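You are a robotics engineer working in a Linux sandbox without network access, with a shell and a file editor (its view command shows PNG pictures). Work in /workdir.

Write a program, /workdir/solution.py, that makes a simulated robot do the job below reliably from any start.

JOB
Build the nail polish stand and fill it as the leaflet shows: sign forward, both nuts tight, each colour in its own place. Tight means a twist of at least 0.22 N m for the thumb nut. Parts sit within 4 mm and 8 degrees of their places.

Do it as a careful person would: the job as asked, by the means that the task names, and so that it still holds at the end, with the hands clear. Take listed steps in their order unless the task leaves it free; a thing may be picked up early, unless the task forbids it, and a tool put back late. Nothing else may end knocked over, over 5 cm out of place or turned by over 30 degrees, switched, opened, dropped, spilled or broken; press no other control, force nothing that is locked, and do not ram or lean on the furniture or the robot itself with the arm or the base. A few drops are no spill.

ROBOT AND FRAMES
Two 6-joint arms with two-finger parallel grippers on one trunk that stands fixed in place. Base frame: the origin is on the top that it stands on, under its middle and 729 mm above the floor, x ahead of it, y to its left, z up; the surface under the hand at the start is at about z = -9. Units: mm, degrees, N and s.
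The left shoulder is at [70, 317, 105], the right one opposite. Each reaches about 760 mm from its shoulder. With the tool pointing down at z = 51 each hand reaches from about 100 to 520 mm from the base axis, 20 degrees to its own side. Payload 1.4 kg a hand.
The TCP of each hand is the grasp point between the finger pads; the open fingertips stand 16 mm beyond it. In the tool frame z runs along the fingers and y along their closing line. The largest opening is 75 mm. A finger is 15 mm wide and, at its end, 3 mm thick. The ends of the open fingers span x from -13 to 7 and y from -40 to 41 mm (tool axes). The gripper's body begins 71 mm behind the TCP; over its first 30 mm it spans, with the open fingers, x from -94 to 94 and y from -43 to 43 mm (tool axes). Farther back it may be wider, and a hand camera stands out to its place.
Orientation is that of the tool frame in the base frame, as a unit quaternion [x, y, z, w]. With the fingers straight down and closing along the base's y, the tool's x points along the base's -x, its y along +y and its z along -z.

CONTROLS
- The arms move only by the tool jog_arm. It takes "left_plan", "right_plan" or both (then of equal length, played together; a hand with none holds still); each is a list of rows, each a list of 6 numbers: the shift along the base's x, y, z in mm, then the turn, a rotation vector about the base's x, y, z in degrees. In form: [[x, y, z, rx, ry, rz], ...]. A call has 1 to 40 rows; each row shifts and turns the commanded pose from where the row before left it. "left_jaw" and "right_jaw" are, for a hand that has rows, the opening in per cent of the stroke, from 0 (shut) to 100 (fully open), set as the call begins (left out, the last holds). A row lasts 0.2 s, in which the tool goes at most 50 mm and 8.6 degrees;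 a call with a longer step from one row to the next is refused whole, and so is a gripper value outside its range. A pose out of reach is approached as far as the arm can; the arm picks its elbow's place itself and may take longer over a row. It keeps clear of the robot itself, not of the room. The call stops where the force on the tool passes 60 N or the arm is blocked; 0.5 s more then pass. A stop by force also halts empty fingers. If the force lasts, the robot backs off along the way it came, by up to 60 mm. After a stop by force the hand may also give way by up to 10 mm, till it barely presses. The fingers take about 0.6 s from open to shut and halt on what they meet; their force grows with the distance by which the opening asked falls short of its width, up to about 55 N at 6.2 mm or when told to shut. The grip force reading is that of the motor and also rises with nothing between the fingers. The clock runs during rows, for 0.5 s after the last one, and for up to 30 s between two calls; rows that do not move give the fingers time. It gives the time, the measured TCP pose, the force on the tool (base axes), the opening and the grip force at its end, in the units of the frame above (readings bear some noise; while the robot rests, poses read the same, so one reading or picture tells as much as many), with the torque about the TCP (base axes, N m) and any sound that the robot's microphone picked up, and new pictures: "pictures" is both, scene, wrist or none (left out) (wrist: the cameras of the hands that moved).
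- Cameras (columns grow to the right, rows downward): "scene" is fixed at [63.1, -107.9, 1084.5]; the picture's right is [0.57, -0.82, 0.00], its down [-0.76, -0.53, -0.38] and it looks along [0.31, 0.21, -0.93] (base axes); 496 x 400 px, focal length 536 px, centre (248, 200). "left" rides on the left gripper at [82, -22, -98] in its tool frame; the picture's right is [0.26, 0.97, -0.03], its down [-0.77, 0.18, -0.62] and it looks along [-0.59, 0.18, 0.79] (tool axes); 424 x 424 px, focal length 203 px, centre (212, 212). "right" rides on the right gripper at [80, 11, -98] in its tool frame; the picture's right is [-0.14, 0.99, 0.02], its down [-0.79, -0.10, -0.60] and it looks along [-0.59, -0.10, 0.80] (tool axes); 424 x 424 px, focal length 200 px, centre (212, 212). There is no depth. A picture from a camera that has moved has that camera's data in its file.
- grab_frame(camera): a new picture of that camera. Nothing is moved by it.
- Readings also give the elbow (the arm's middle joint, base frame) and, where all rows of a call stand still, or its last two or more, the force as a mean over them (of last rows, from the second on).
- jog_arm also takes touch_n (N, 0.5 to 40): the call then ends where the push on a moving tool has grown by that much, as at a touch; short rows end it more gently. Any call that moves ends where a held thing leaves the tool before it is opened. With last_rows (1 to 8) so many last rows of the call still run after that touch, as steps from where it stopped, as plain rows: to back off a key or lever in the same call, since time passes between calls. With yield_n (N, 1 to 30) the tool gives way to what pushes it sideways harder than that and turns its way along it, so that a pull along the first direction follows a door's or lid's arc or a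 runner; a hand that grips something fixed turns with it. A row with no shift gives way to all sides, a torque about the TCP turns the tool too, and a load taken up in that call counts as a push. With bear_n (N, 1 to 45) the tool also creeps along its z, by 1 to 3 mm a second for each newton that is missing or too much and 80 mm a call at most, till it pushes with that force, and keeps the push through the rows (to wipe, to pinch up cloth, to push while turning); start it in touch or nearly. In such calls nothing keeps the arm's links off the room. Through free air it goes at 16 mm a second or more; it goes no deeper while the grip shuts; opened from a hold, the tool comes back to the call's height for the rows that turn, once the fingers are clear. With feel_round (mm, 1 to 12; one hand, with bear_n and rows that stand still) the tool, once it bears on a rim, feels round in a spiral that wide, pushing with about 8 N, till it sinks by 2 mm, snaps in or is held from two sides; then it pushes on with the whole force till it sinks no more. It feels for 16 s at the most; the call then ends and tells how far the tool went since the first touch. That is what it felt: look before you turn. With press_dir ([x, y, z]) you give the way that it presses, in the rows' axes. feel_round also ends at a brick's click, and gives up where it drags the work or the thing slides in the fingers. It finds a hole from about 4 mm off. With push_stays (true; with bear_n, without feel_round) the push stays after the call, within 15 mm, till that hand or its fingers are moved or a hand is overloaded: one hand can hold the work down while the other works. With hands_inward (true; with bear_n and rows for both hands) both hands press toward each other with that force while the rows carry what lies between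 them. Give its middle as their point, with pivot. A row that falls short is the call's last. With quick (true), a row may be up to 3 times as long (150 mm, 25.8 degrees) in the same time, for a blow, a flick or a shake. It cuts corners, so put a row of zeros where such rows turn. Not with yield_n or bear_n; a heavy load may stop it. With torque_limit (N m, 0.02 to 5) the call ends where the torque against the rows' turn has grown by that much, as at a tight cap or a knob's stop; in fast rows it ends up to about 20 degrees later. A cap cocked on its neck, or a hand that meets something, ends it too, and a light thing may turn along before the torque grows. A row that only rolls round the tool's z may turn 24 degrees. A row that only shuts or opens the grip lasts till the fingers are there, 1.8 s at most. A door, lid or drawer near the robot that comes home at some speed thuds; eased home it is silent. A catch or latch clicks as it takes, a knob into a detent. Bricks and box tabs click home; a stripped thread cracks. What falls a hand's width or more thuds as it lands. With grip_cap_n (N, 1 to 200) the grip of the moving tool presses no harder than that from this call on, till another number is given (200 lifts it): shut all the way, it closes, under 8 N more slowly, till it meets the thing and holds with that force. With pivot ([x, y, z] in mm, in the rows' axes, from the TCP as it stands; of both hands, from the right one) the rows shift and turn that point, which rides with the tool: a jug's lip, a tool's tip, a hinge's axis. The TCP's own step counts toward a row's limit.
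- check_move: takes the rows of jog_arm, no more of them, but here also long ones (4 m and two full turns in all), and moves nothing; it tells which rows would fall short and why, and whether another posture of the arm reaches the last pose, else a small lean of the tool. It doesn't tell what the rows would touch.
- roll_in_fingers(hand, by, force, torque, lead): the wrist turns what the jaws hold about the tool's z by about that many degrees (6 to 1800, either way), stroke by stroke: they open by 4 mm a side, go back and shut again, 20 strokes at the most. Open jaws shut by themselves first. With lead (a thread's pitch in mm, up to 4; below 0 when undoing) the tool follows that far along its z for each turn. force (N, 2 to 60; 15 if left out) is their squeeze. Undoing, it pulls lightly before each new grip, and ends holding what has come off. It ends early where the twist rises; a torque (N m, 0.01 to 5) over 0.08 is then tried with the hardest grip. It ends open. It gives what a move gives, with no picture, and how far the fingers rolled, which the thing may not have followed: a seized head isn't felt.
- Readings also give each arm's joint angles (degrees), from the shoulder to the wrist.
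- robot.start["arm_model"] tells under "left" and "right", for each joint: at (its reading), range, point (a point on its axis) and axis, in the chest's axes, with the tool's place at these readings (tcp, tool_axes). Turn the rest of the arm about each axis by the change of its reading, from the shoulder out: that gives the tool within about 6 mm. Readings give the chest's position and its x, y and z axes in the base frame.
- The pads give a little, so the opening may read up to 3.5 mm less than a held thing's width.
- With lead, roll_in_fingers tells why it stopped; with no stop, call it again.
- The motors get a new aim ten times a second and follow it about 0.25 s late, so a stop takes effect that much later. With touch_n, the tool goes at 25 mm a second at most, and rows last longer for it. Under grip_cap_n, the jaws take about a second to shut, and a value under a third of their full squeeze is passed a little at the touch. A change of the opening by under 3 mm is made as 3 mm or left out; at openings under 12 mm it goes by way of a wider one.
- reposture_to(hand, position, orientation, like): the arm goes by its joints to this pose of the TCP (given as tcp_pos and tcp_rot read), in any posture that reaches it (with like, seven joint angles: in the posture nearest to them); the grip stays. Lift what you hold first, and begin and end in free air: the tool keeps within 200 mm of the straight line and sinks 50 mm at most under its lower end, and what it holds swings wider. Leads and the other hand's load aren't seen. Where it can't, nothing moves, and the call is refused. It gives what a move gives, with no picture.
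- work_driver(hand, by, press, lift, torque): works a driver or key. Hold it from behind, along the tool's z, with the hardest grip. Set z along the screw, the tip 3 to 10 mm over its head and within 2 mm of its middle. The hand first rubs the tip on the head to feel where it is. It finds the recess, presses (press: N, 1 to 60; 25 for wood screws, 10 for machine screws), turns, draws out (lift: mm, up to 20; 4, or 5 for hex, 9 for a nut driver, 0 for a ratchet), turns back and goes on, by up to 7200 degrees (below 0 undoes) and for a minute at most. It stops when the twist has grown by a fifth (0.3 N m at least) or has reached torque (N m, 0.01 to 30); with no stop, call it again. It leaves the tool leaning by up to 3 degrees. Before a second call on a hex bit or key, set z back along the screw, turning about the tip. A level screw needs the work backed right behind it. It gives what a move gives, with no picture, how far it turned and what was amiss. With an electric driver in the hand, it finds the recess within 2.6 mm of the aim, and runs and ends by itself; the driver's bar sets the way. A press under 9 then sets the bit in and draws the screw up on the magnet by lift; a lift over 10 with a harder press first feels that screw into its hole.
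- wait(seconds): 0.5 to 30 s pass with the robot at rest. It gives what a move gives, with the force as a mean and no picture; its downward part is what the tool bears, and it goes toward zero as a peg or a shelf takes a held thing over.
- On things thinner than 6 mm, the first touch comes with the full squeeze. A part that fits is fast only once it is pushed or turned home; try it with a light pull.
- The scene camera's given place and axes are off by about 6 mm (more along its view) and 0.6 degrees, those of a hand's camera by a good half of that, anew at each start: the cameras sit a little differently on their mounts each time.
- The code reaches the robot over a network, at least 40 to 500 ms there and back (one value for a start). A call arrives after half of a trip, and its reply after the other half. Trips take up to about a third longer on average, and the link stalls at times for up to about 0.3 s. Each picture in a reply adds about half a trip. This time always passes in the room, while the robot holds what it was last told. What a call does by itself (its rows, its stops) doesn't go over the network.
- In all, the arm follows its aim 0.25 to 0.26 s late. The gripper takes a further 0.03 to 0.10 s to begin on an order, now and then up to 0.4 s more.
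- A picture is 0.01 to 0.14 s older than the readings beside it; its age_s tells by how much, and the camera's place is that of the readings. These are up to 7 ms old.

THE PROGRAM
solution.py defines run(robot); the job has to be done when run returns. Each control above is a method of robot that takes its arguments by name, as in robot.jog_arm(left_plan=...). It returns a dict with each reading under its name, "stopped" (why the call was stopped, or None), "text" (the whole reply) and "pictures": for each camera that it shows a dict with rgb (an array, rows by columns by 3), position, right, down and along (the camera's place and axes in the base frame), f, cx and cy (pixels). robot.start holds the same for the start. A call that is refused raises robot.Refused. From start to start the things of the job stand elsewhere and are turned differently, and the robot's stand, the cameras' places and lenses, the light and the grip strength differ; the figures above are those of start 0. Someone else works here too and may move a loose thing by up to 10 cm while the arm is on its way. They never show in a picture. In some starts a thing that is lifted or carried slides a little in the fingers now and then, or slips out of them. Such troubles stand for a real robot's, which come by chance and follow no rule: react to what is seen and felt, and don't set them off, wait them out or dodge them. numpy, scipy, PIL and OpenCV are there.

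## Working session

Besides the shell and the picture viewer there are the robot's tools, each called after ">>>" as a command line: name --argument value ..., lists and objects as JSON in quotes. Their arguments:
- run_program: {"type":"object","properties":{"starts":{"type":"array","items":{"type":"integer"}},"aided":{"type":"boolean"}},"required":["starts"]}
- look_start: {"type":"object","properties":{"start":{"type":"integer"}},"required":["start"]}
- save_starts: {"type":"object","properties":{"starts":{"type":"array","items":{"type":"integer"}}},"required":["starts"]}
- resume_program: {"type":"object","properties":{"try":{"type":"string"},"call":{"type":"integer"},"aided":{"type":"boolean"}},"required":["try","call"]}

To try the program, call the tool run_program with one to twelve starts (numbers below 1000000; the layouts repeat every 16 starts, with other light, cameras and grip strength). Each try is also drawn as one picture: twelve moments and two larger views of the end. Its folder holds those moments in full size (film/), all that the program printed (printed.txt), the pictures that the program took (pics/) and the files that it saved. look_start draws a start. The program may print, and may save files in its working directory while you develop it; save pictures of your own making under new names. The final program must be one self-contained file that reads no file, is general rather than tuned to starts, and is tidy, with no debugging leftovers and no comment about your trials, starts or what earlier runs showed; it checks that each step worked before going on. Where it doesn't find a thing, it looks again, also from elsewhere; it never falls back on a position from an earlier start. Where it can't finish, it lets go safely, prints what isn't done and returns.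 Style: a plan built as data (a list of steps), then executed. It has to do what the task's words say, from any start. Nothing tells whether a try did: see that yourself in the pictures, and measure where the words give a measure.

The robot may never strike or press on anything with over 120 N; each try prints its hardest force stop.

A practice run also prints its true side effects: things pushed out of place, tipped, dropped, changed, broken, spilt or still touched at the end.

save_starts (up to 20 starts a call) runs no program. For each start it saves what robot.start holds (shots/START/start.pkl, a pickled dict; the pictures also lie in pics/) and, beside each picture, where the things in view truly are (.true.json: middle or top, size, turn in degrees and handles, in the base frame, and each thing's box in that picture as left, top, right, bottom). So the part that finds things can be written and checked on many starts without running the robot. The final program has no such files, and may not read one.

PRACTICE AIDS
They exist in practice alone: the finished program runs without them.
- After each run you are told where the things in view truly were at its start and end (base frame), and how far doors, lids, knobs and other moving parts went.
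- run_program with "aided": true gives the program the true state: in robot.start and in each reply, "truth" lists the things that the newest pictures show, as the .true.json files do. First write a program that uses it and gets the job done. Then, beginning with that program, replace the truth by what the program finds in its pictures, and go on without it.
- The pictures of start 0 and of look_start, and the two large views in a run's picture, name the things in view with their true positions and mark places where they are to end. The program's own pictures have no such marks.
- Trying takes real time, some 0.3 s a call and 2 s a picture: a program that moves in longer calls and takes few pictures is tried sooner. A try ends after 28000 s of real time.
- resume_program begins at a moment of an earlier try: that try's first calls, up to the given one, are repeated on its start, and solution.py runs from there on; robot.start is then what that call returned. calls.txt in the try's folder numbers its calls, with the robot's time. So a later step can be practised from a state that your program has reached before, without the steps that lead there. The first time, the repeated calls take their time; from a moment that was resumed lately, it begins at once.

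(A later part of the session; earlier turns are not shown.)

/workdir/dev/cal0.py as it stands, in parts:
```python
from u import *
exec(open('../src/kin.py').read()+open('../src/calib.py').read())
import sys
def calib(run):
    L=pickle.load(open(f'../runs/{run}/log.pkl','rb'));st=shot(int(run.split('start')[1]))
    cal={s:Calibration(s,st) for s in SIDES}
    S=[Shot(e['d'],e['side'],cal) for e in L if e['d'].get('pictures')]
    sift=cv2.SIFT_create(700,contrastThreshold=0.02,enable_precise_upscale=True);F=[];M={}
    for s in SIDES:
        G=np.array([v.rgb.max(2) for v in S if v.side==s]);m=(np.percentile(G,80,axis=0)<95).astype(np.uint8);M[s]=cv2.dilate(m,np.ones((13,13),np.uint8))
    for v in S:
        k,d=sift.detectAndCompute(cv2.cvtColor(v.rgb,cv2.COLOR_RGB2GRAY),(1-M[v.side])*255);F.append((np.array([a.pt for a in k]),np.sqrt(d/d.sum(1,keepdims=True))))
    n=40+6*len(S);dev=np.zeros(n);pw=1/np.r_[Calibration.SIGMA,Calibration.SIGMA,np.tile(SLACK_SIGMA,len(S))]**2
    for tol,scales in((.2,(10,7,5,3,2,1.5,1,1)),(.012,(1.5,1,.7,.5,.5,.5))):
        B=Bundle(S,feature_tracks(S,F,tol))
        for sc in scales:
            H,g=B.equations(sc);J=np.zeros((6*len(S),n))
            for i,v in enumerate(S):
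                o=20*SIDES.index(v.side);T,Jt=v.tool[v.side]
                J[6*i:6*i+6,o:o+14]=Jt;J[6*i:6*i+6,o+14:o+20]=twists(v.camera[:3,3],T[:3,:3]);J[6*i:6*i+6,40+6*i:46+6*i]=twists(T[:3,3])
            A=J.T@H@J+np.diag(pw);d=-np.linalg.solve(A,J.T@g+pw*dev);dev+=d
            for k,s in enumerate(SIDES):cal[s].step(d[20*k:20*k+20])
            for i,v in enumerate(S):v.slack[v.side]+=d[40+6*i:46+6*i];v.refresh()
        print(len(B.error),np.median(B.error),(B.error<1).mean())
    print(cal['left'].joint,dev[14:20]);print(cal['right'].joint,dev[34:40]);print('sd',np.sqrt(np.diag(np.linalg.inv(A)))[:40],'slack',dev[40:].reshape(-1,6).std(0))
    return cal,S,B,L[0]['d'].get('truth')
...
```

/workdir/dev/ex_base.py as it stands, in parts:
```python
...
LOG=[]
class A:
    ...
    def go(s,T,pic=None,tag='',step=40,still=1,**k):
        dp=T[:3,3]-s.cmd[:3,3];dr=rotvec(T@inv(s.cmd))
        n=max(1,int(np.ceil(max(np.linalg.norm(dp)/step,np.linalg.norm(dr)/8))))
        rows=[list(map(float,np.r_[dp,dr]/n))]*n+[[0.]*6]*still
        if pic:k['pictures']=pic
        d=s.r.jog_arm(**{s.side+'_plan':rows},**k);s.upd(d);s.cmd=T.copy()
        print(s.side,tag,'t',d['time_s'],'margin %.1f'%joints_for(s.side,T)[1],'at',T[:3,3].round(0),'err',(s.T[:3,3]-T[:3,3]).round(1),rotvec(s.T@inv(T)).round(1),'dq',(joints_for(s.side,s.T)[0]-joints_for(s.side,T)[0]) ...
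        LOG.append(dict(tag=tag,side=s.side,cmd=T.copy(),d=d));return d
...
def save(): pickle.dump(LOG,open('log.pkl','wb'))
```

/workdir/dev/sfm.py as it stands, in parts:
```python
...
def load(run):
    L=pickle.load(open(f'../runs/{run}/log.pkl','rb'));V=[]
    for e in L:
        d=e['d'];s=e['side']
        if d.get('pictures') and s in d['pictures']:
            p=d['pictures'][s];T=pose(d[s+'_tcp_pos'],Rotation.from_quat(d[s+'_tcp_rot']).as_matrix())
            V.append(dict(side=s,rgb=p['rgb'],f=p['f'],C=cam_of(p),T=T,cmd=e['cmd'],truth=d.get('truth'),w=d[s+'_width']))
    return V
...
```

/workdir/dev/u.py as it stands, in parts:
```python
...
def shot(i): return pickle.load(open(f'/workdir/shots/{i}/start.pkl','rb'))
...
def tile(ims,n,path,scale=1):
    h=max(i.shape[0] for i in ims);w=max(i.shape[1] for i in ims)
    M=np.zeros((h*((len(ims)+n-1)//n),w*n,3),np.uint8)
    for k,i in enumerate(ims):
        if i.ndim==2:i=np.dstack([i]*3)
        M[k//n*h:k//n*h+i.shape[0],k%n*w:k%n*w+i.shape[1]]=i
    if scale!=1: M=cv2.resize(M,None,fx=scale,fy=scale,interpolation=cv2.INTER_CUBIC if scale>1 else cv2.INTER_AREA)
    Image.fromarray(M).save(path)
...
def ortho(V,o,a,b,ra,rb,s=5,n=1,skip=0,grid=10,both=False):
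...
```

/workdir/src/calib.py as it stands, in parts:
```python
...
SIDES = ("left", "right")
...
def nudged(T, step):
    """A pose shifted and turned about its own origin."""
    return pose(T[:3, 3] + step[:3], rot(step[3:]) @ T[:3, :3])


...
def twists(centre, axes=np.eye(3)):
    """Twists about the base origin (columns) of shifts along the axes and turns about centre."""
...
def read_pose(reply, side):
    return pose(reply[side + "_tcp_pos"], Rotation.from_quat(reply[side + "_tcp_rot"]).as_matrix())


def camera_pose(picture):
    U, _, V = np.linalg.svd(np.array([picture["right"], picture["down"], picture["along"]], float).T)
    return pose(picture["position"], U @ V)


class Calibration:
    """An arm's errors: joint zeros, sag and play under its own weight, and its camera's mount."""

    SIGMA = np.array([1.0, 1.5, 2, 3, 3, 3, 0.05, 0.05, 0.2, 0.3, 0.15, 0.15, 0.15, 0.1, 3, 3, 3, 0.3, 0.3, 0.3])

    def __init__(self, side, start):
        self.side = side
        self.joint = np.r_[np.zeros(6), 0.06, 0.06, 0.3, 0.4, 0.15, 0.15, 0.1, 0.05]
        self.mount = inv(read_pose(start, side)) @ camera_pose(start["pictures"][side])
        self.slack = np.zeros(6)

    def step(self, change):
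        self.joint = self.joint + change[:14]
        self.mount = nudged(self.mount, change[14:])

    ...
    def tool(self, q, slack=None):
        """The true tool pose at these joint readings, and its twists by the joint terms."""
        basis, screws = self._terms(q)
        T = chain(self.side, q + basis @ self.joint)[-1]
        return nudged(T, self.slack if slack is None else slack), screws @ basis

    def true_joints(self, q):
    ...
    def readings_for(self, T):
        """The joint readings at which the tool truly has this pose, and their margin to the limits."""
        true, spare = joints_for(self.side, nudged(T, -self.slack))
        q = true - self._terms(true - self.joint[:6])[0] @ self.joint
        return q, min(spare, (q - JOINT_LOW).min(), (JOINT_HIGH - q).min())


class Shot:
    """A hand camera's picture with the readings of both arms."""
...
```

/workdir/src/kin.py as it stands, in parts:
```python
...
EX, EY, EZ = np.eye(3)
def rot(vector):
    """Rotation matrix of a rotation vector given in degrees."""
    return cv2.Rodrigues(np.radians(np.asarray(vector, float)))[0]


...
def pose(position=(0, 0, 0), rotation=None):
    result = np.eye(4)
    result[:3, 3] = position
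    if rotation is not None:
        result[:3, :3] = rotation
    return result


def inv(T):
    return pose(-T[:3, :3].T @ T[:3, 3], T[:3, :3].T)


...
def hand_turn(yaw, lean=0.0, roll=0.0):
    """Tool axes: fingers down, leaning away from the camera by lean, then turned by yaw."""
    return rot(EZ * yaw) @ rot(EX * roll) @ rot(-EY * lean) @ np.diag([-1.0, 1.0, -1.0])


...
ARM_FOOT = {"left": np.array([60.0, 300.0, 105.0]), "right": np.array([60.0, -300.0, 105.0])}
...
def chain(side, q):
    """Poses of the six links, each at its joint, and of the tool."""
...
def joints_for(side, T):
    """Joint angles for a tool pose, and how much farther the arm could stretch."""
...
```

View /workdir/v/a.png

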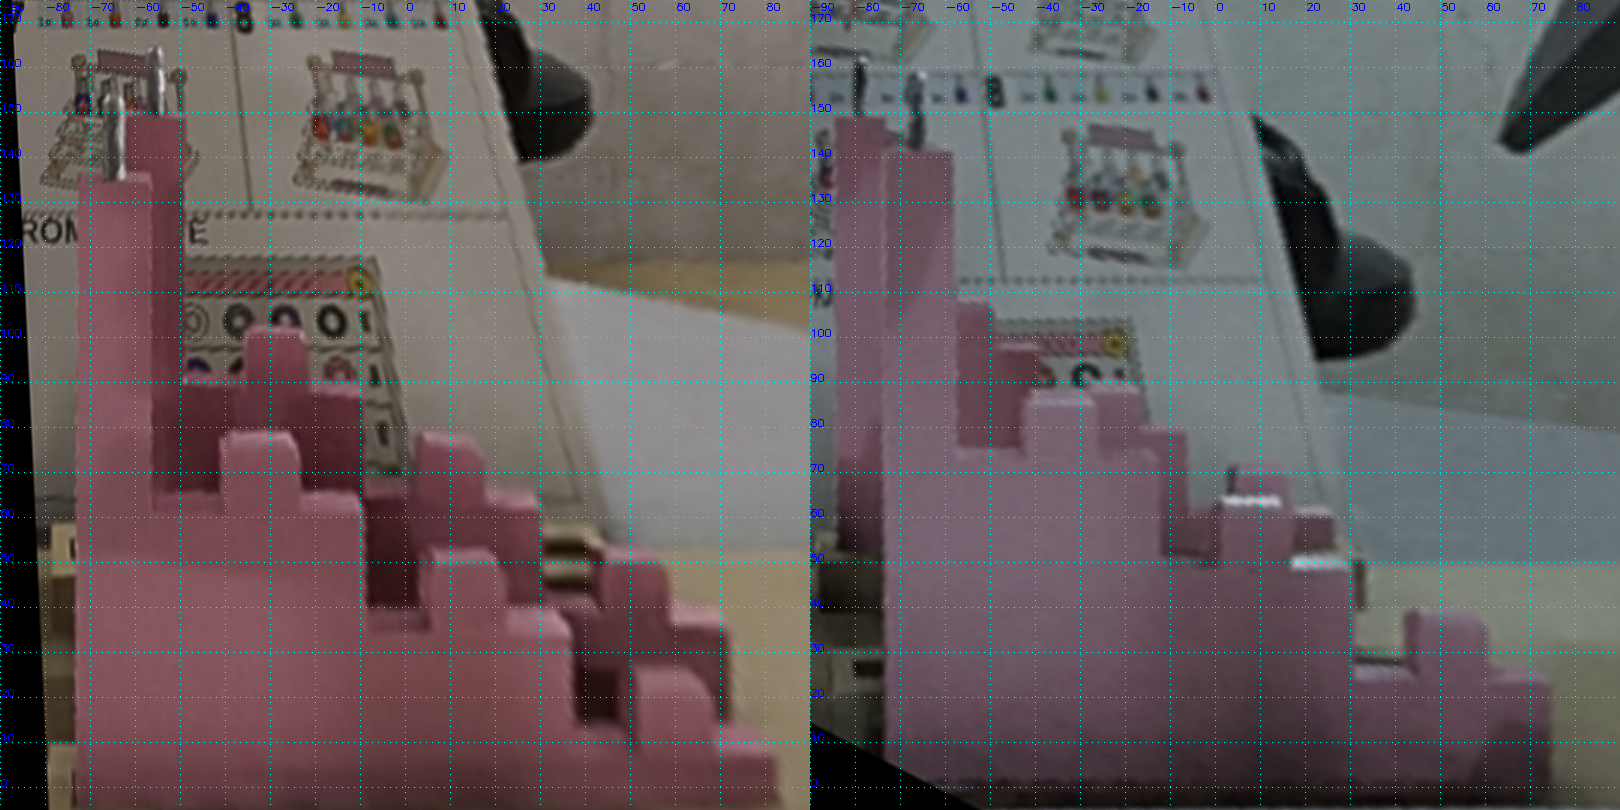

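```bash
cd /workdir && python3 - <<'E'
s=open('src/calib.py').read()
s=s.replace('''"""An arm's errors: joint zeros, sag and play under its own weight, and its camera's mount."""''','''"""An arm's errors: joint zeros, sag and play under its own weight, its foot and its camera's mount."""''')
s=s.replace('''    SIGMA = np.array([1.0, 1.5, 2, 3, 3, 3, 0.05, 0.05, 0.2, 0.3, 0.15, 0.15, 0.15, 0.1, 3, 3, 3, 0.3, 0.3, 0.3])
''','''    SIGMA = np.array([1.0, 1.0, 1.0, 2.5, 2.5, 2.5, 0.03, 0.04, 0.15, 0.25, 0.12, 0.12, 0.12, 0.08,
                      6, 6, 6, 0.3, 0.3, 0.1, 3, 3, 3, 0.25, 0.25, 0.25])
''')
s=s.replace('''0.06, 0.06, 0.3, 0.4, 0.15, 0.15, 0.1, 0.05]
''','''0.055, 0.06, 0.38, 0.45, 0.15, 0.15, 0.15, 0.07]
        self.foot = pose(ARM_FOOT[side])
''')
s=s.replace('''        self.mount = nudged(self.mount, change[14:])''','''        self.foot = nudged(self.foot, change[14:20])
        self.mount = nudged(self.mount, change[20:])''')
s=s.replace('''        T = chain(self.side, q + basis @ self.joint)[-1]
        return nudged(T, self.slack if slack is None else slack), screws @ basis
''','''        T = self.foot @ pose(-ARM_FOOT[self.side]) @ chain(self.side, q + basis @ self.joint)[-1]
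        return nudged(T, self.slack if slack is None else slack), np.hstack([screws @ basis, twists(self.foot[:3, 3])])
''').replace("its twists by the joint terms","its twists by the joint and foot terms")
s=s.replace("joints_for(self.side, nudged(T, -self.slack))","joints_for(self.side, pose(ARM_FOOT[self.side]) @ inv(self.foot) @ nudged(T, -self.slack))")
open('src/calib.py','w').write(s)
s=open('dev/cal0.py').read()
s=s.replace('n=40+','n=52+').replace('o=20*','o=26*').replace('o:o+14]','o:o+20]').replace('o+14:o+20','o+20:o+26').replace('40+6*i:46+6*i','52+6*i:58+6*i').replace('d[20*k:20*k+20]','d[26*k:26*k+26]').replace('dev[14:20]','dev[14:26]').replace('dev[34:40]','dev[40:52]').replace("print('sd',np.sqrt(np.diag(np.linalg.inv(A)))[:40],'slack',dev[40:]","print('slack',dev[52:]")
open('dev/cal0.py','w').write(s)
E
cd dev; python3 cal0.py 005_start0 005_start5 005_start2;python3 - <<'E'
from cal0 import *
V,tr,P=pickle.load(open('005_start2.cal','rb'))
ims=[]
t=tr[3];R=rot(EZ*t['yaw']);c=np.array(t['centre'])+[0,0,5]
ims.append(ortho(V,c,R[:,0],R[:,1],(-120,120),(-30,30),6,n=1))
t=tr[5];R=rot(EZ*t['yaw']);c=np.array(t['centre'])+[0,0,-16]
ims.append(ortho(V,c,R[:,0],R[:,1],(-120,120),(-30,30),6,n=1))
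ims.append(ortho(V,c-5*EZ,R[:,0],EZ,(-120,120),(-10,50),6,n=1,both=True))
tile(ims,1,'../v/a.png')
t=tr[0];R=rot(EZ*t['yaw']);c=np.array(t['centre'])+[-135,0,-82+22]
tile([ortho(V,c,-R[:,1],R[:,0],(-140,140),(-110,110),3.3,n=1,skip=k) for k in (0,1)],2,'../v/b.png')
E
```

```text
7162 0.3026061889620268 0.842222842781346
8658 0.3326579218478266 0.7947562947562947
[ 0.55  0.82  0.05  0.42 -3.25  0.97  0.05  0.06  0.39  0.67  0.3   0.15  0.13  0.12] [ 1.73  1.95  0.23  0.04 -0.32  0.01  3.88 -0.68  0.72  0.02  0.02  0.04]
[-0.14 -0.    0.03  0.27 -0.08 -0.46  0.05  0.05  0.31  0.42  0.15  0.15  0.16  0.05] [-1.44 -2.08 -0.31 -0.05  0.32 -0.    6.46  0.39  0.37  0.26 -0.12  0.01]
slack [0.17 0.27 0.15 0.07 0.05 0.12]
4804 0.26940668495932796 0.8455453788509575
6668 0.3734703030809442 0.7547990401919616
[ 0.39 -0.43 -0.25 -1.96 -3.01 -3.08  0.05  0.05  0.36  0.55  0.14  0.15  0.22  0.03] [ 0.93 -0.5  -0.55  0.04  0.29  0.    1.63  1.27  1.38 -0.16  0.11 -0.04]
[-0.11  0.24 -0.48 -0.89 -1.89  0.22  0.06  0.05  0.43  0.43  0.15  0.14  0.16  0.05] [-0.95  0.53  0.55 -0.02 -0.29 -0.    2.75 -1.18 -2.21 -0.24  0.02  0.01]
slack [0.18 0.25 0.16 0.04 0.05 0.1 ]
2554 0.22265686371665155 0.8852779953014879
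4705 0.3531353641184169 0.7689691817215728
[-0.19 -0.38  0.11  0.85  0.65 -3.54  0.06  0.06  0.43  0.43  0.09  0.15  0.17  0.07] [-1.25 -0.86 -0.54 -0.01  0.14 -0.   -3.5   1.8   1.84  0.09  0.05  0.02]
[-0.09  0.28 -0.34  1.23  1.29  1.37  0.06  0.06  0.48  0.49  0.05  0.15  0.18  0.07] [ 1.01  1.02  0.51  0.03 -0.14 -0.    2.84 -3.61  0.5  -0.01  0.1   0.08]
slack [0.16 0.17 0.13 0.05 0.04 0.08]
```

View /workdir/v/a.png

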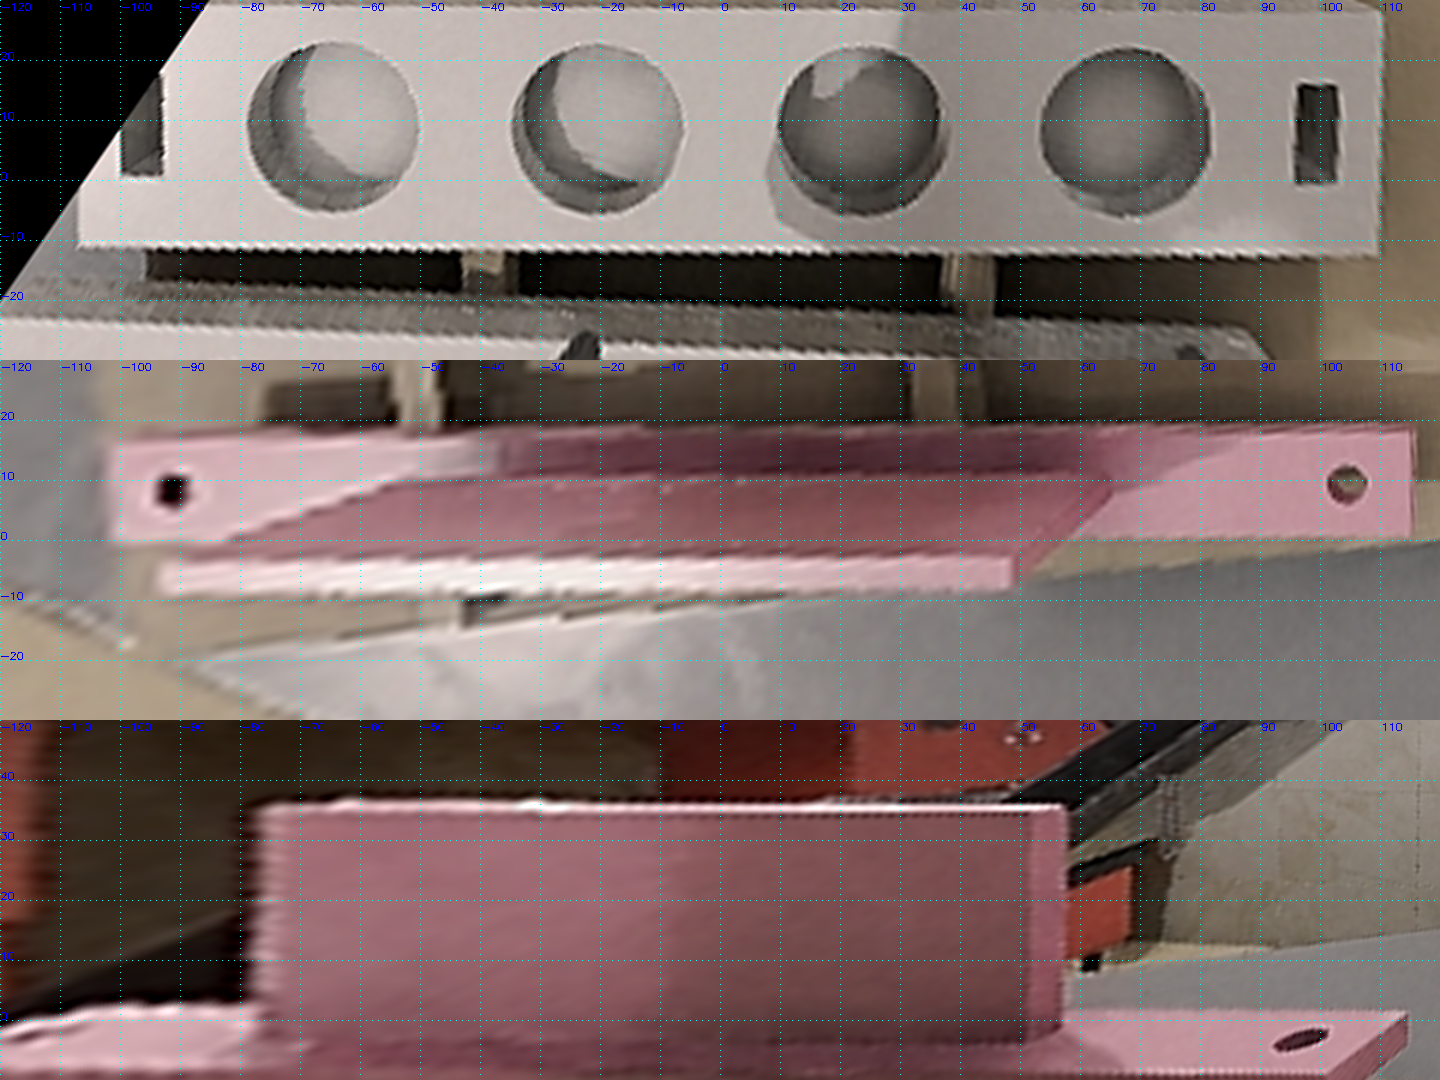

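View /workdir/v/b.png

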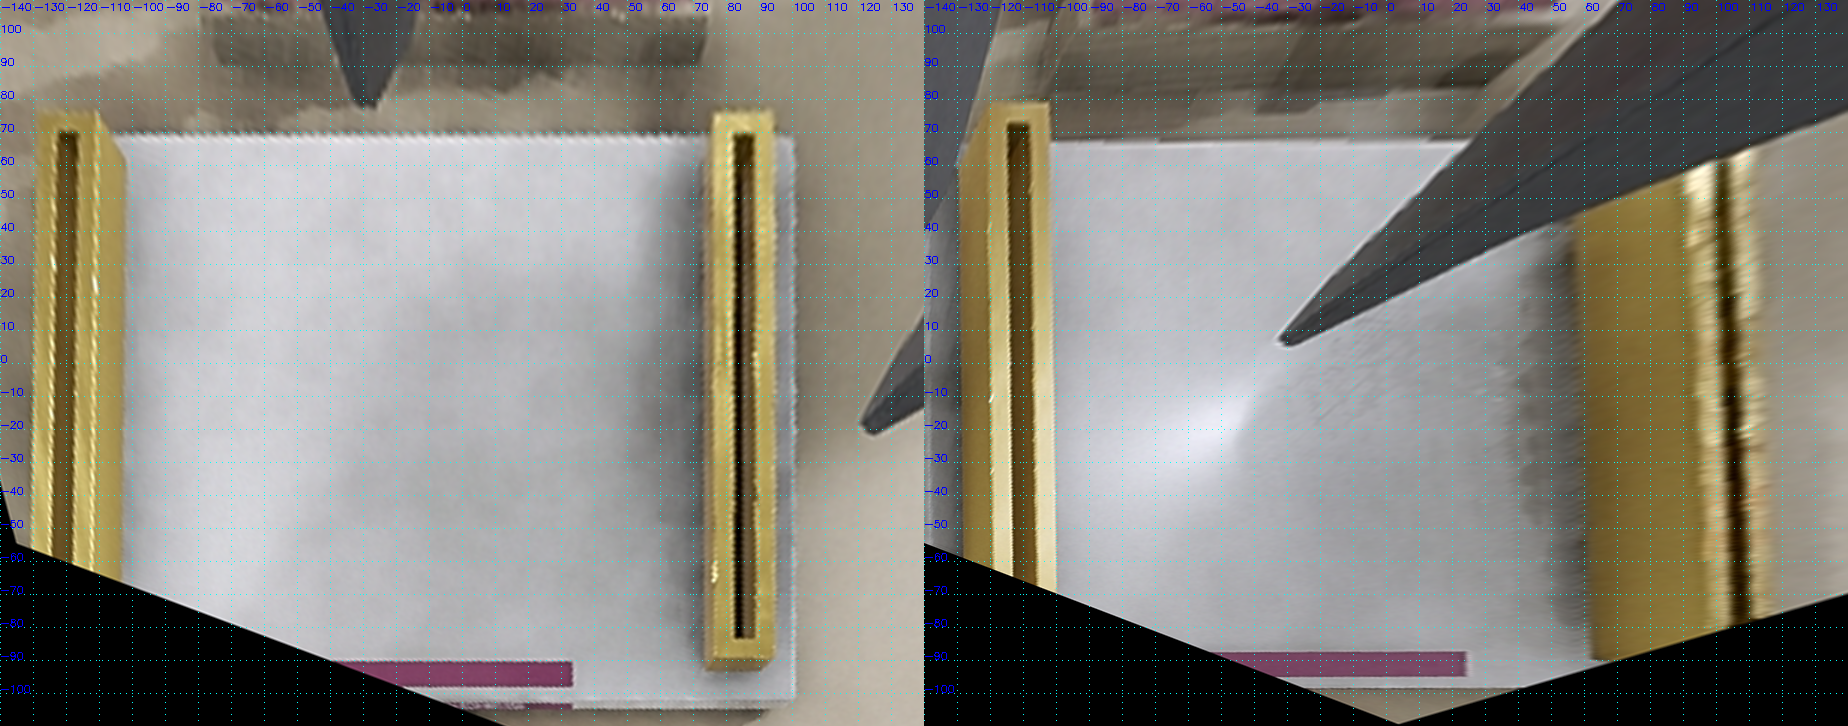

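```bash
cd /workdir
cat > dev/ex3.py <<'E'
def run(robot):
    np.set_printoptions(suppress=True,linewidth=200)
    L=A(robot,'left');R=A(robot,'right')
    try:
        L.go(pose([200,450,200],hand_turn(0,30)))
        R.go(pose([300,-150,200],hand_turn(50,50)))
        R.go(pose([235,-10,205],hand_turn(85,85)),'wrist','bg',right_jaw=0)
        for yaw,lean,roll,z in[(0,0,0,120),(-90,0,0,120),(-45,0,0,120),(-135,0,0,120),(45,0,0,120),(85,0,0,120),(0,0,-30,130),(0,0,-60,140),(-90,40,0,140),(-90,80,0,130),(-45,40,0,130),(-130,40,0,130),(0,0,20,120)]:
            for jaw in(100,0):
                L.go(pose([240,150 if yaw<-20 else 135,z],hand_turn(yaw,lean,roll)),left_jaw=jaw,still=3)
                d=robot.grab_frame(camera='right');d2=dict(L.d);d2['pictures']=d['pictures']
                LOG.append(dict(tag='g',side='right',cmd=R.cmd,d=d2))
        print(d['text'],d.keys())
        for jaw in(0,10,25,50,75,100):
            L.go(pose([210,240,90],hand_turn(10,-10)),'wrist','own',left_jaw=jaw,still=3)
    finally: save()
E
cat src/kin.py dev/ex_base.py dev/ex3.py | sed "s/^        print(s.side,tag/        if d['stopped']: print(s.side,tag/" > solution.py
```

```text
(no output)
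```

>>> run_program --starts '[0]' --aided true

```text
start 0: the program ran to its end; ended at 112 s after 61 calls; force stops 0; side effects: none; picture: runs/006_start0/film.png
truly, at the start (base frame, mm): stepped side middle [385.0, 261.0, 85.0], turned 12.0 degrees; stepped side middle [424.0, 255.0, 85.0], turned 6.0 degrees; polish shelf middle [303.0, -195.0, 18.0], turned 98.0 degrees; polish shelf middle [383.0, -162.0, 18.0], turned 95.0 degrees; polish shelf middle [473.0, -143.0, 18.0], turned -82.0 degrees; header sign middle [545.0, -130.0, 34.0], turned -89.0 degrees; display polish bottle middle [393.0, 384.0, 37.0], turned 37.0 degrees; display polish bottle middle [327.0, 475.0, 37.0], turned 44.0 degrees; display polish bottle middle [358.0, 523.0, 37.0], turned 131.0 degrees; display polish bottle middle [236.0, 484.0, 37.0], turned 154.0 degrees; display polish bottle middle [323.0, 433.0, 37.0], turned -95.0 degrees; display polish bottle middle [117.0, 440.0, 37.0], turned 28.0 degrees; display polish bottle middle [396.0, 479.0, 37.0], turned -54.0 degrees; display polish bottle middle [114.0, 395.0, 37.0], turned -89.0 degrees; display polish bottle middle [245.0, 559.0, 37.0], turned 115.0 degrees; display polish bottle middle [281.0, 419.0, 37.0], turned 127.0 degrees
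truly, at the end (base frame, mm): stepped side middle [385.0, 261.0, 85.0], turned 12.0 degrees; stepped side middle [424.0, 255.0, 85.0], turned 6.0 degrees; polish shelf middle [303.0, -195.0, 18.0], turned 98.0 degrees; polish shelf middle [383.0, -162.0, 18.0], turned 95.0 degrees; polish shelf middle [473.0, -143.0, 18.0], turned -82.0 degrees; header sign middle [545.0, -130.0, 34.0], turned -89.0 degrees; display polish bottle middle [393.0, 384.0, 37.0], turned 37.0 degrees; display polish bottle middle [327.0, 475.0, 37.0], turned 44.0 degrees; display polish bottle middle [358.0, 523.0, 37.0], turned 131.0 degrees; display polish bottle middle [236.0, 484.0, 37.0], turned 154.0 degrees; display polish bottle middle [323.0, 433.0, 37.0], turned -95.0 degrees; display polish bottle middle [117.0, 440.0, 37.0], turned 28.0 degrees; display polish bottle middle [396.0, 479.0, 37.0], turned -54.0 degrees; display polish bottle middle [114.0, 395.0, 37.0], turned -89.0 degrees; display polish bottle middle [245.0, 559.0, 37.0], turned 115.0 degrees; display polish bottle middle [281.0, 419.0, 37.0], turned 127.0 degrees
taken dict_keys(['stopped', 'text', 'taken', 'truth', 'pictures'])
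```

```bash
cd /workdir/dev && cat > g1.py <<'E'
from cal0 import *
cal,S,B,tr=calib('005_start0')
L=pickle.load(open('../runs/006_start0/log.pkl','rb'))
G=[Shot(e['d'],e['side'],cal) for e in L if e['tag'] in('g','own')]
V=[dict(rgb=v.rgb,f=v.f,C=inv(v.tool['left'][0])@v.camera,w=v.width['left'],side=v.side) for v in G]
pickle.dump((V,[e['d']['pictures']['right']['rgb'] for e in L if e['tag']=='bg'][0]),open('grip.pkl','wb'))
for i,v in enumerate(V):print(i,v['C'][:3,3],v['w'],end=';')
ims=[ortho([V[1]],[0,0,0],-EX,-EZ,(-120,120),(-30,200),2.7,both=True,grid=20),ortho([V[2]],[0,0,0],EY,-EZ,(-120,120),(-30,200),2.7,both=True,grid=20),cv2.resize(V[14]['rgb'][::-1,::-1][150:,75:350],None,fx=2.25,fy=2.25,interpolation=cv2.INTER_CUBIC)]
ims+=[cv2.resize(V[k]['rgb'][::-1,::-1][150:,75:350],None,fx=2.25,fy=2.25,interpolation=cv2.INTER_CUBIC) for k in(11,18,19)]
tile([(255*(i/255)**.6).astype(np.uint8) for i in ims],3,'../v/a.png')
E
python3 g1.py
```

```text
7162 0.3026061889620268 0.842222842781346
8658 0.3326579218478266 0.7947562947562947
[ 0.55  0.82  0.05  0.42 -3.25  0.97  0.05  0.06  0.39  0.67  0.3   0.15  0.13  0.12] [ 1.73  1.95  0.23  0.04 -0.32  0.01  3.88 -0.68  0.72  0.02  0.02  0.04]
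[-0.14 -0.    0.03  0.27 -0.08 -0.46  0.05  0.05  0.31  0.42  0.15  0.15  0.16  0.05] [-1.44 -2.08 -0.31 -0.05  0.32 -0.    6.46  0.39  0.37  0.26 -0.12  0.01]
slack [0.17 0.27 0.15 0.07 0.05 0.12]
0 [  28.42 -253.25   -2.52] 75.0;1 [  28.63 -252.28   -1.97] 0.0;2 [-265.4   -34.26   -6.59] 74.5;3 [-265.4   -34.15   -6.5 ] 0.0;4 [-169.26 -206.79   -5.1 ] 75.0;5 [-169.31 -206.5    -5.35] 0.0;6 [-212.12  163.05   -8.14] 74.3;7 [-212.64  163.27   -8.14] 0.0;8 [ 196.06 -151.58   -0.35] 75.0;9 [ 196.06 -151.58   -0.35] 0.0;10 [251.66  11.41   0.44] 75.0;11 [251.44  11.92   0.94] 0.0;12 [  28.43 -211.23  133.34] 74.8;13 [  28.31 -211.03  133.31] 0.0;14 [ 30.4  -98.17 231.58] 74.8;15 [ 30.38 -98.26 231.5 ] 0.0;16 [-184.91  -27.2   186.61] 74.8;17 [-184.62  -26.37  186.5 ] 0.0;18 [-26.78 -34.6  263.72] 75.0;19 [-26.83 -34.26 264.  ] 0.0;20 [-134.6  -199.72  112.86] 75.0;21 [-134.18 -200.66  111.74] 0.0;22 [-163.15  139.07  154.4 ] 74.3;23 [-163.15  139.07  154.4 ] 0.0;24 [  31.62 -231.23  -86.84] 75.0;25 [  32.6  -230.79  -87.42] 0.0;26 [ 85.92 -22.06 -97.02] 0.0;27 [ 85.92 -22.06 -97.02] 8.0;28 [ 85.92 -22.06 -97.02] 18.9;29 [ 85.92 -22.06 -97.02] 38.0;30 [ 85.92 -22.06 -97.02] 56.1;31 [ 85.92 -22.06 -97.02] 75.0;
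```

View /workdir/v/a.png

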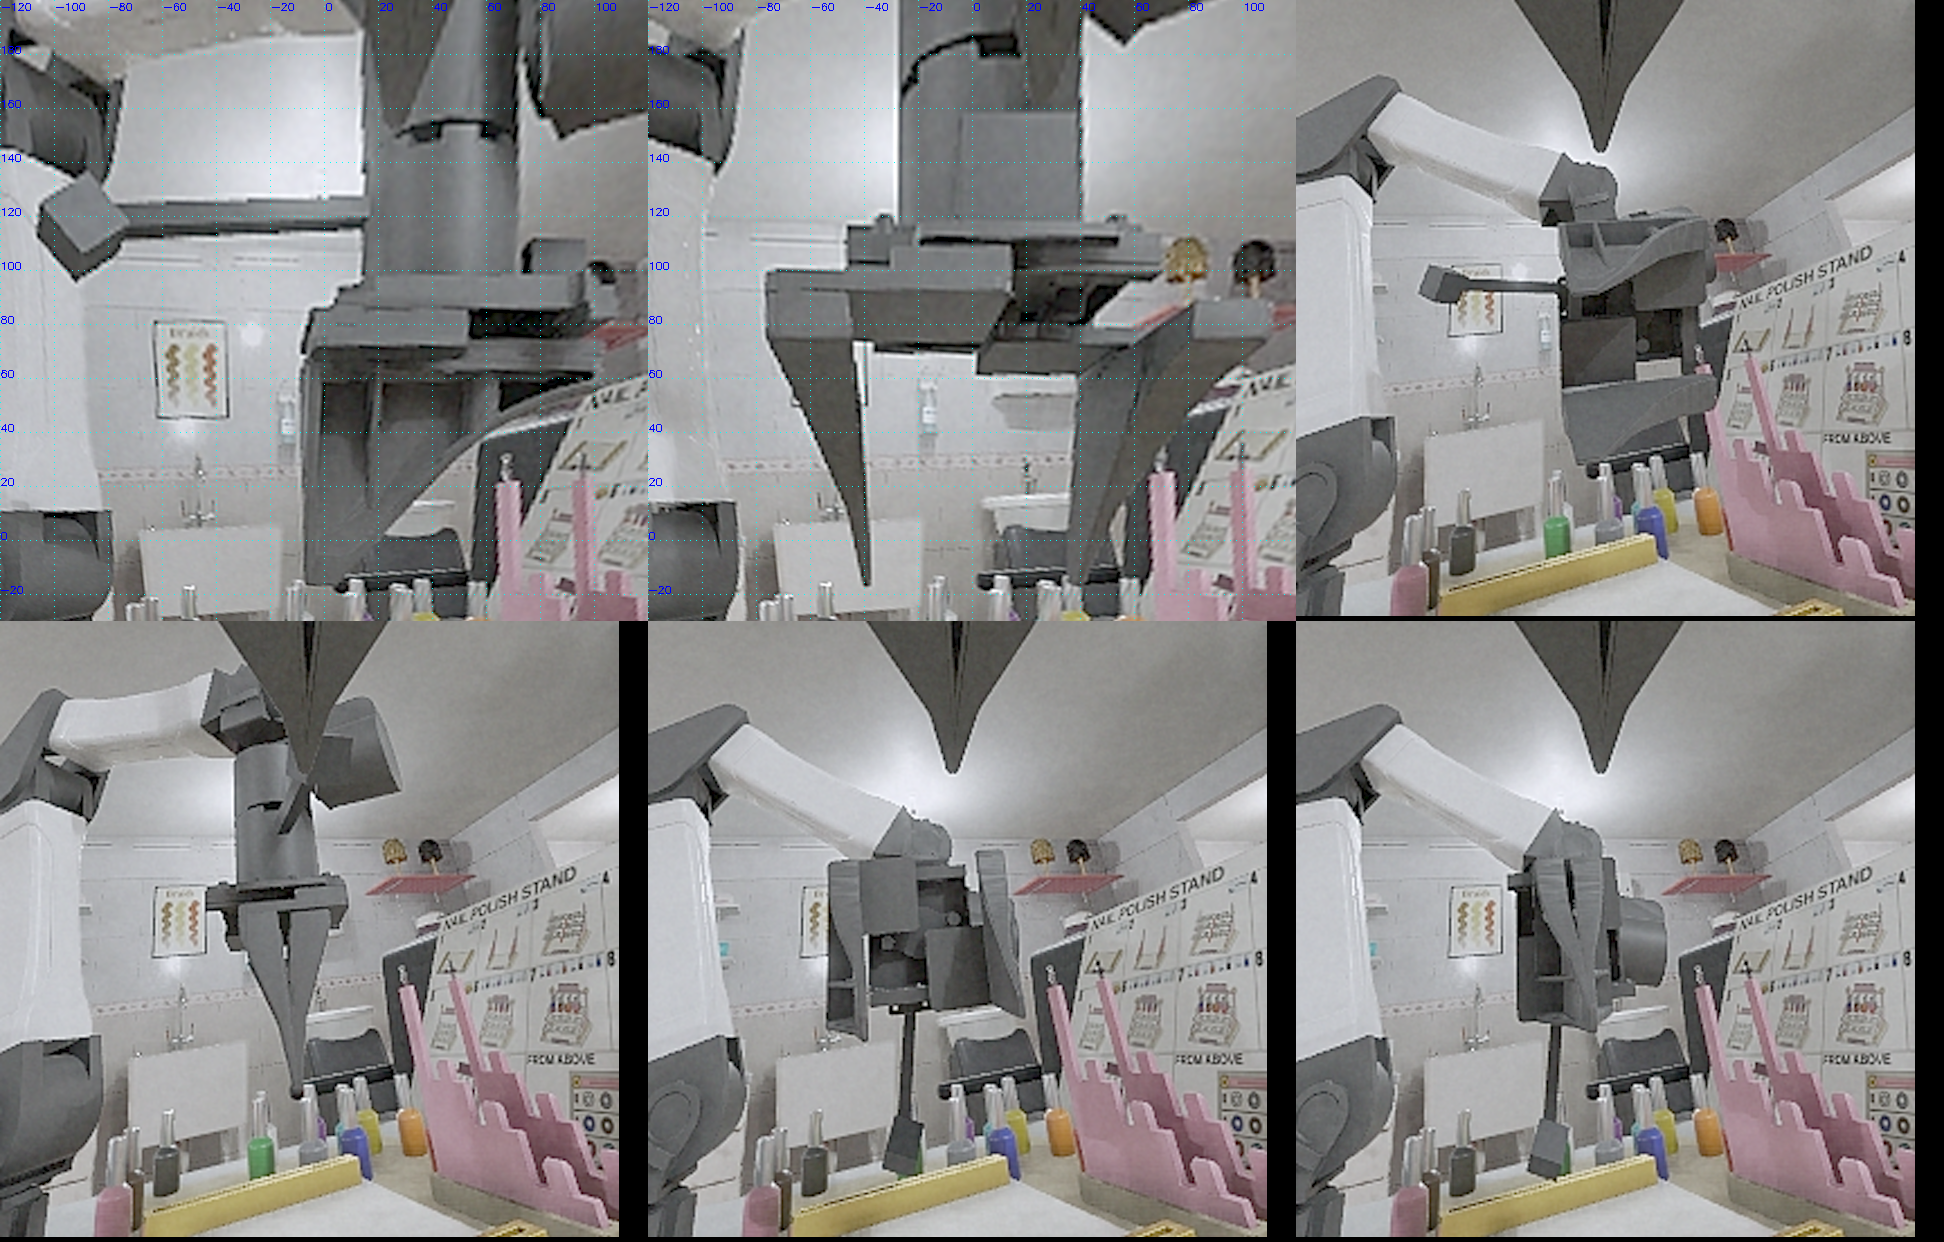

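```bash
cd /workdir
cd dev && cat > g2.py <<'E'
from cal0 import *
V=[]
for i in list(range(33))+[41,42,45]:
    d=shot(i)
    for s in SIDES:
        p=d['pictures'][s];V.append(dict(rgb=p['rgb'],f=p['f'],C=inv(read_pose(d,s))@camera_pose(p),w=75.,key=(i,s)))
G,_=pickle.load(open('grip.pkl','rb'))
for g in G[26:]:g['key']=(0,'left')
if __name__=='__main__':
  ims=[ortho([v],[8,0,0],EY,-EZ,(-80,80),(-25,85),5,both=True) for v in (G[26],G[31])]
  tile([(255*(i/255)**.6).astype(np.uint8) for i in ims],2,'../v/a.png')
E
python3 g2.py
```

```text
(no output)
```

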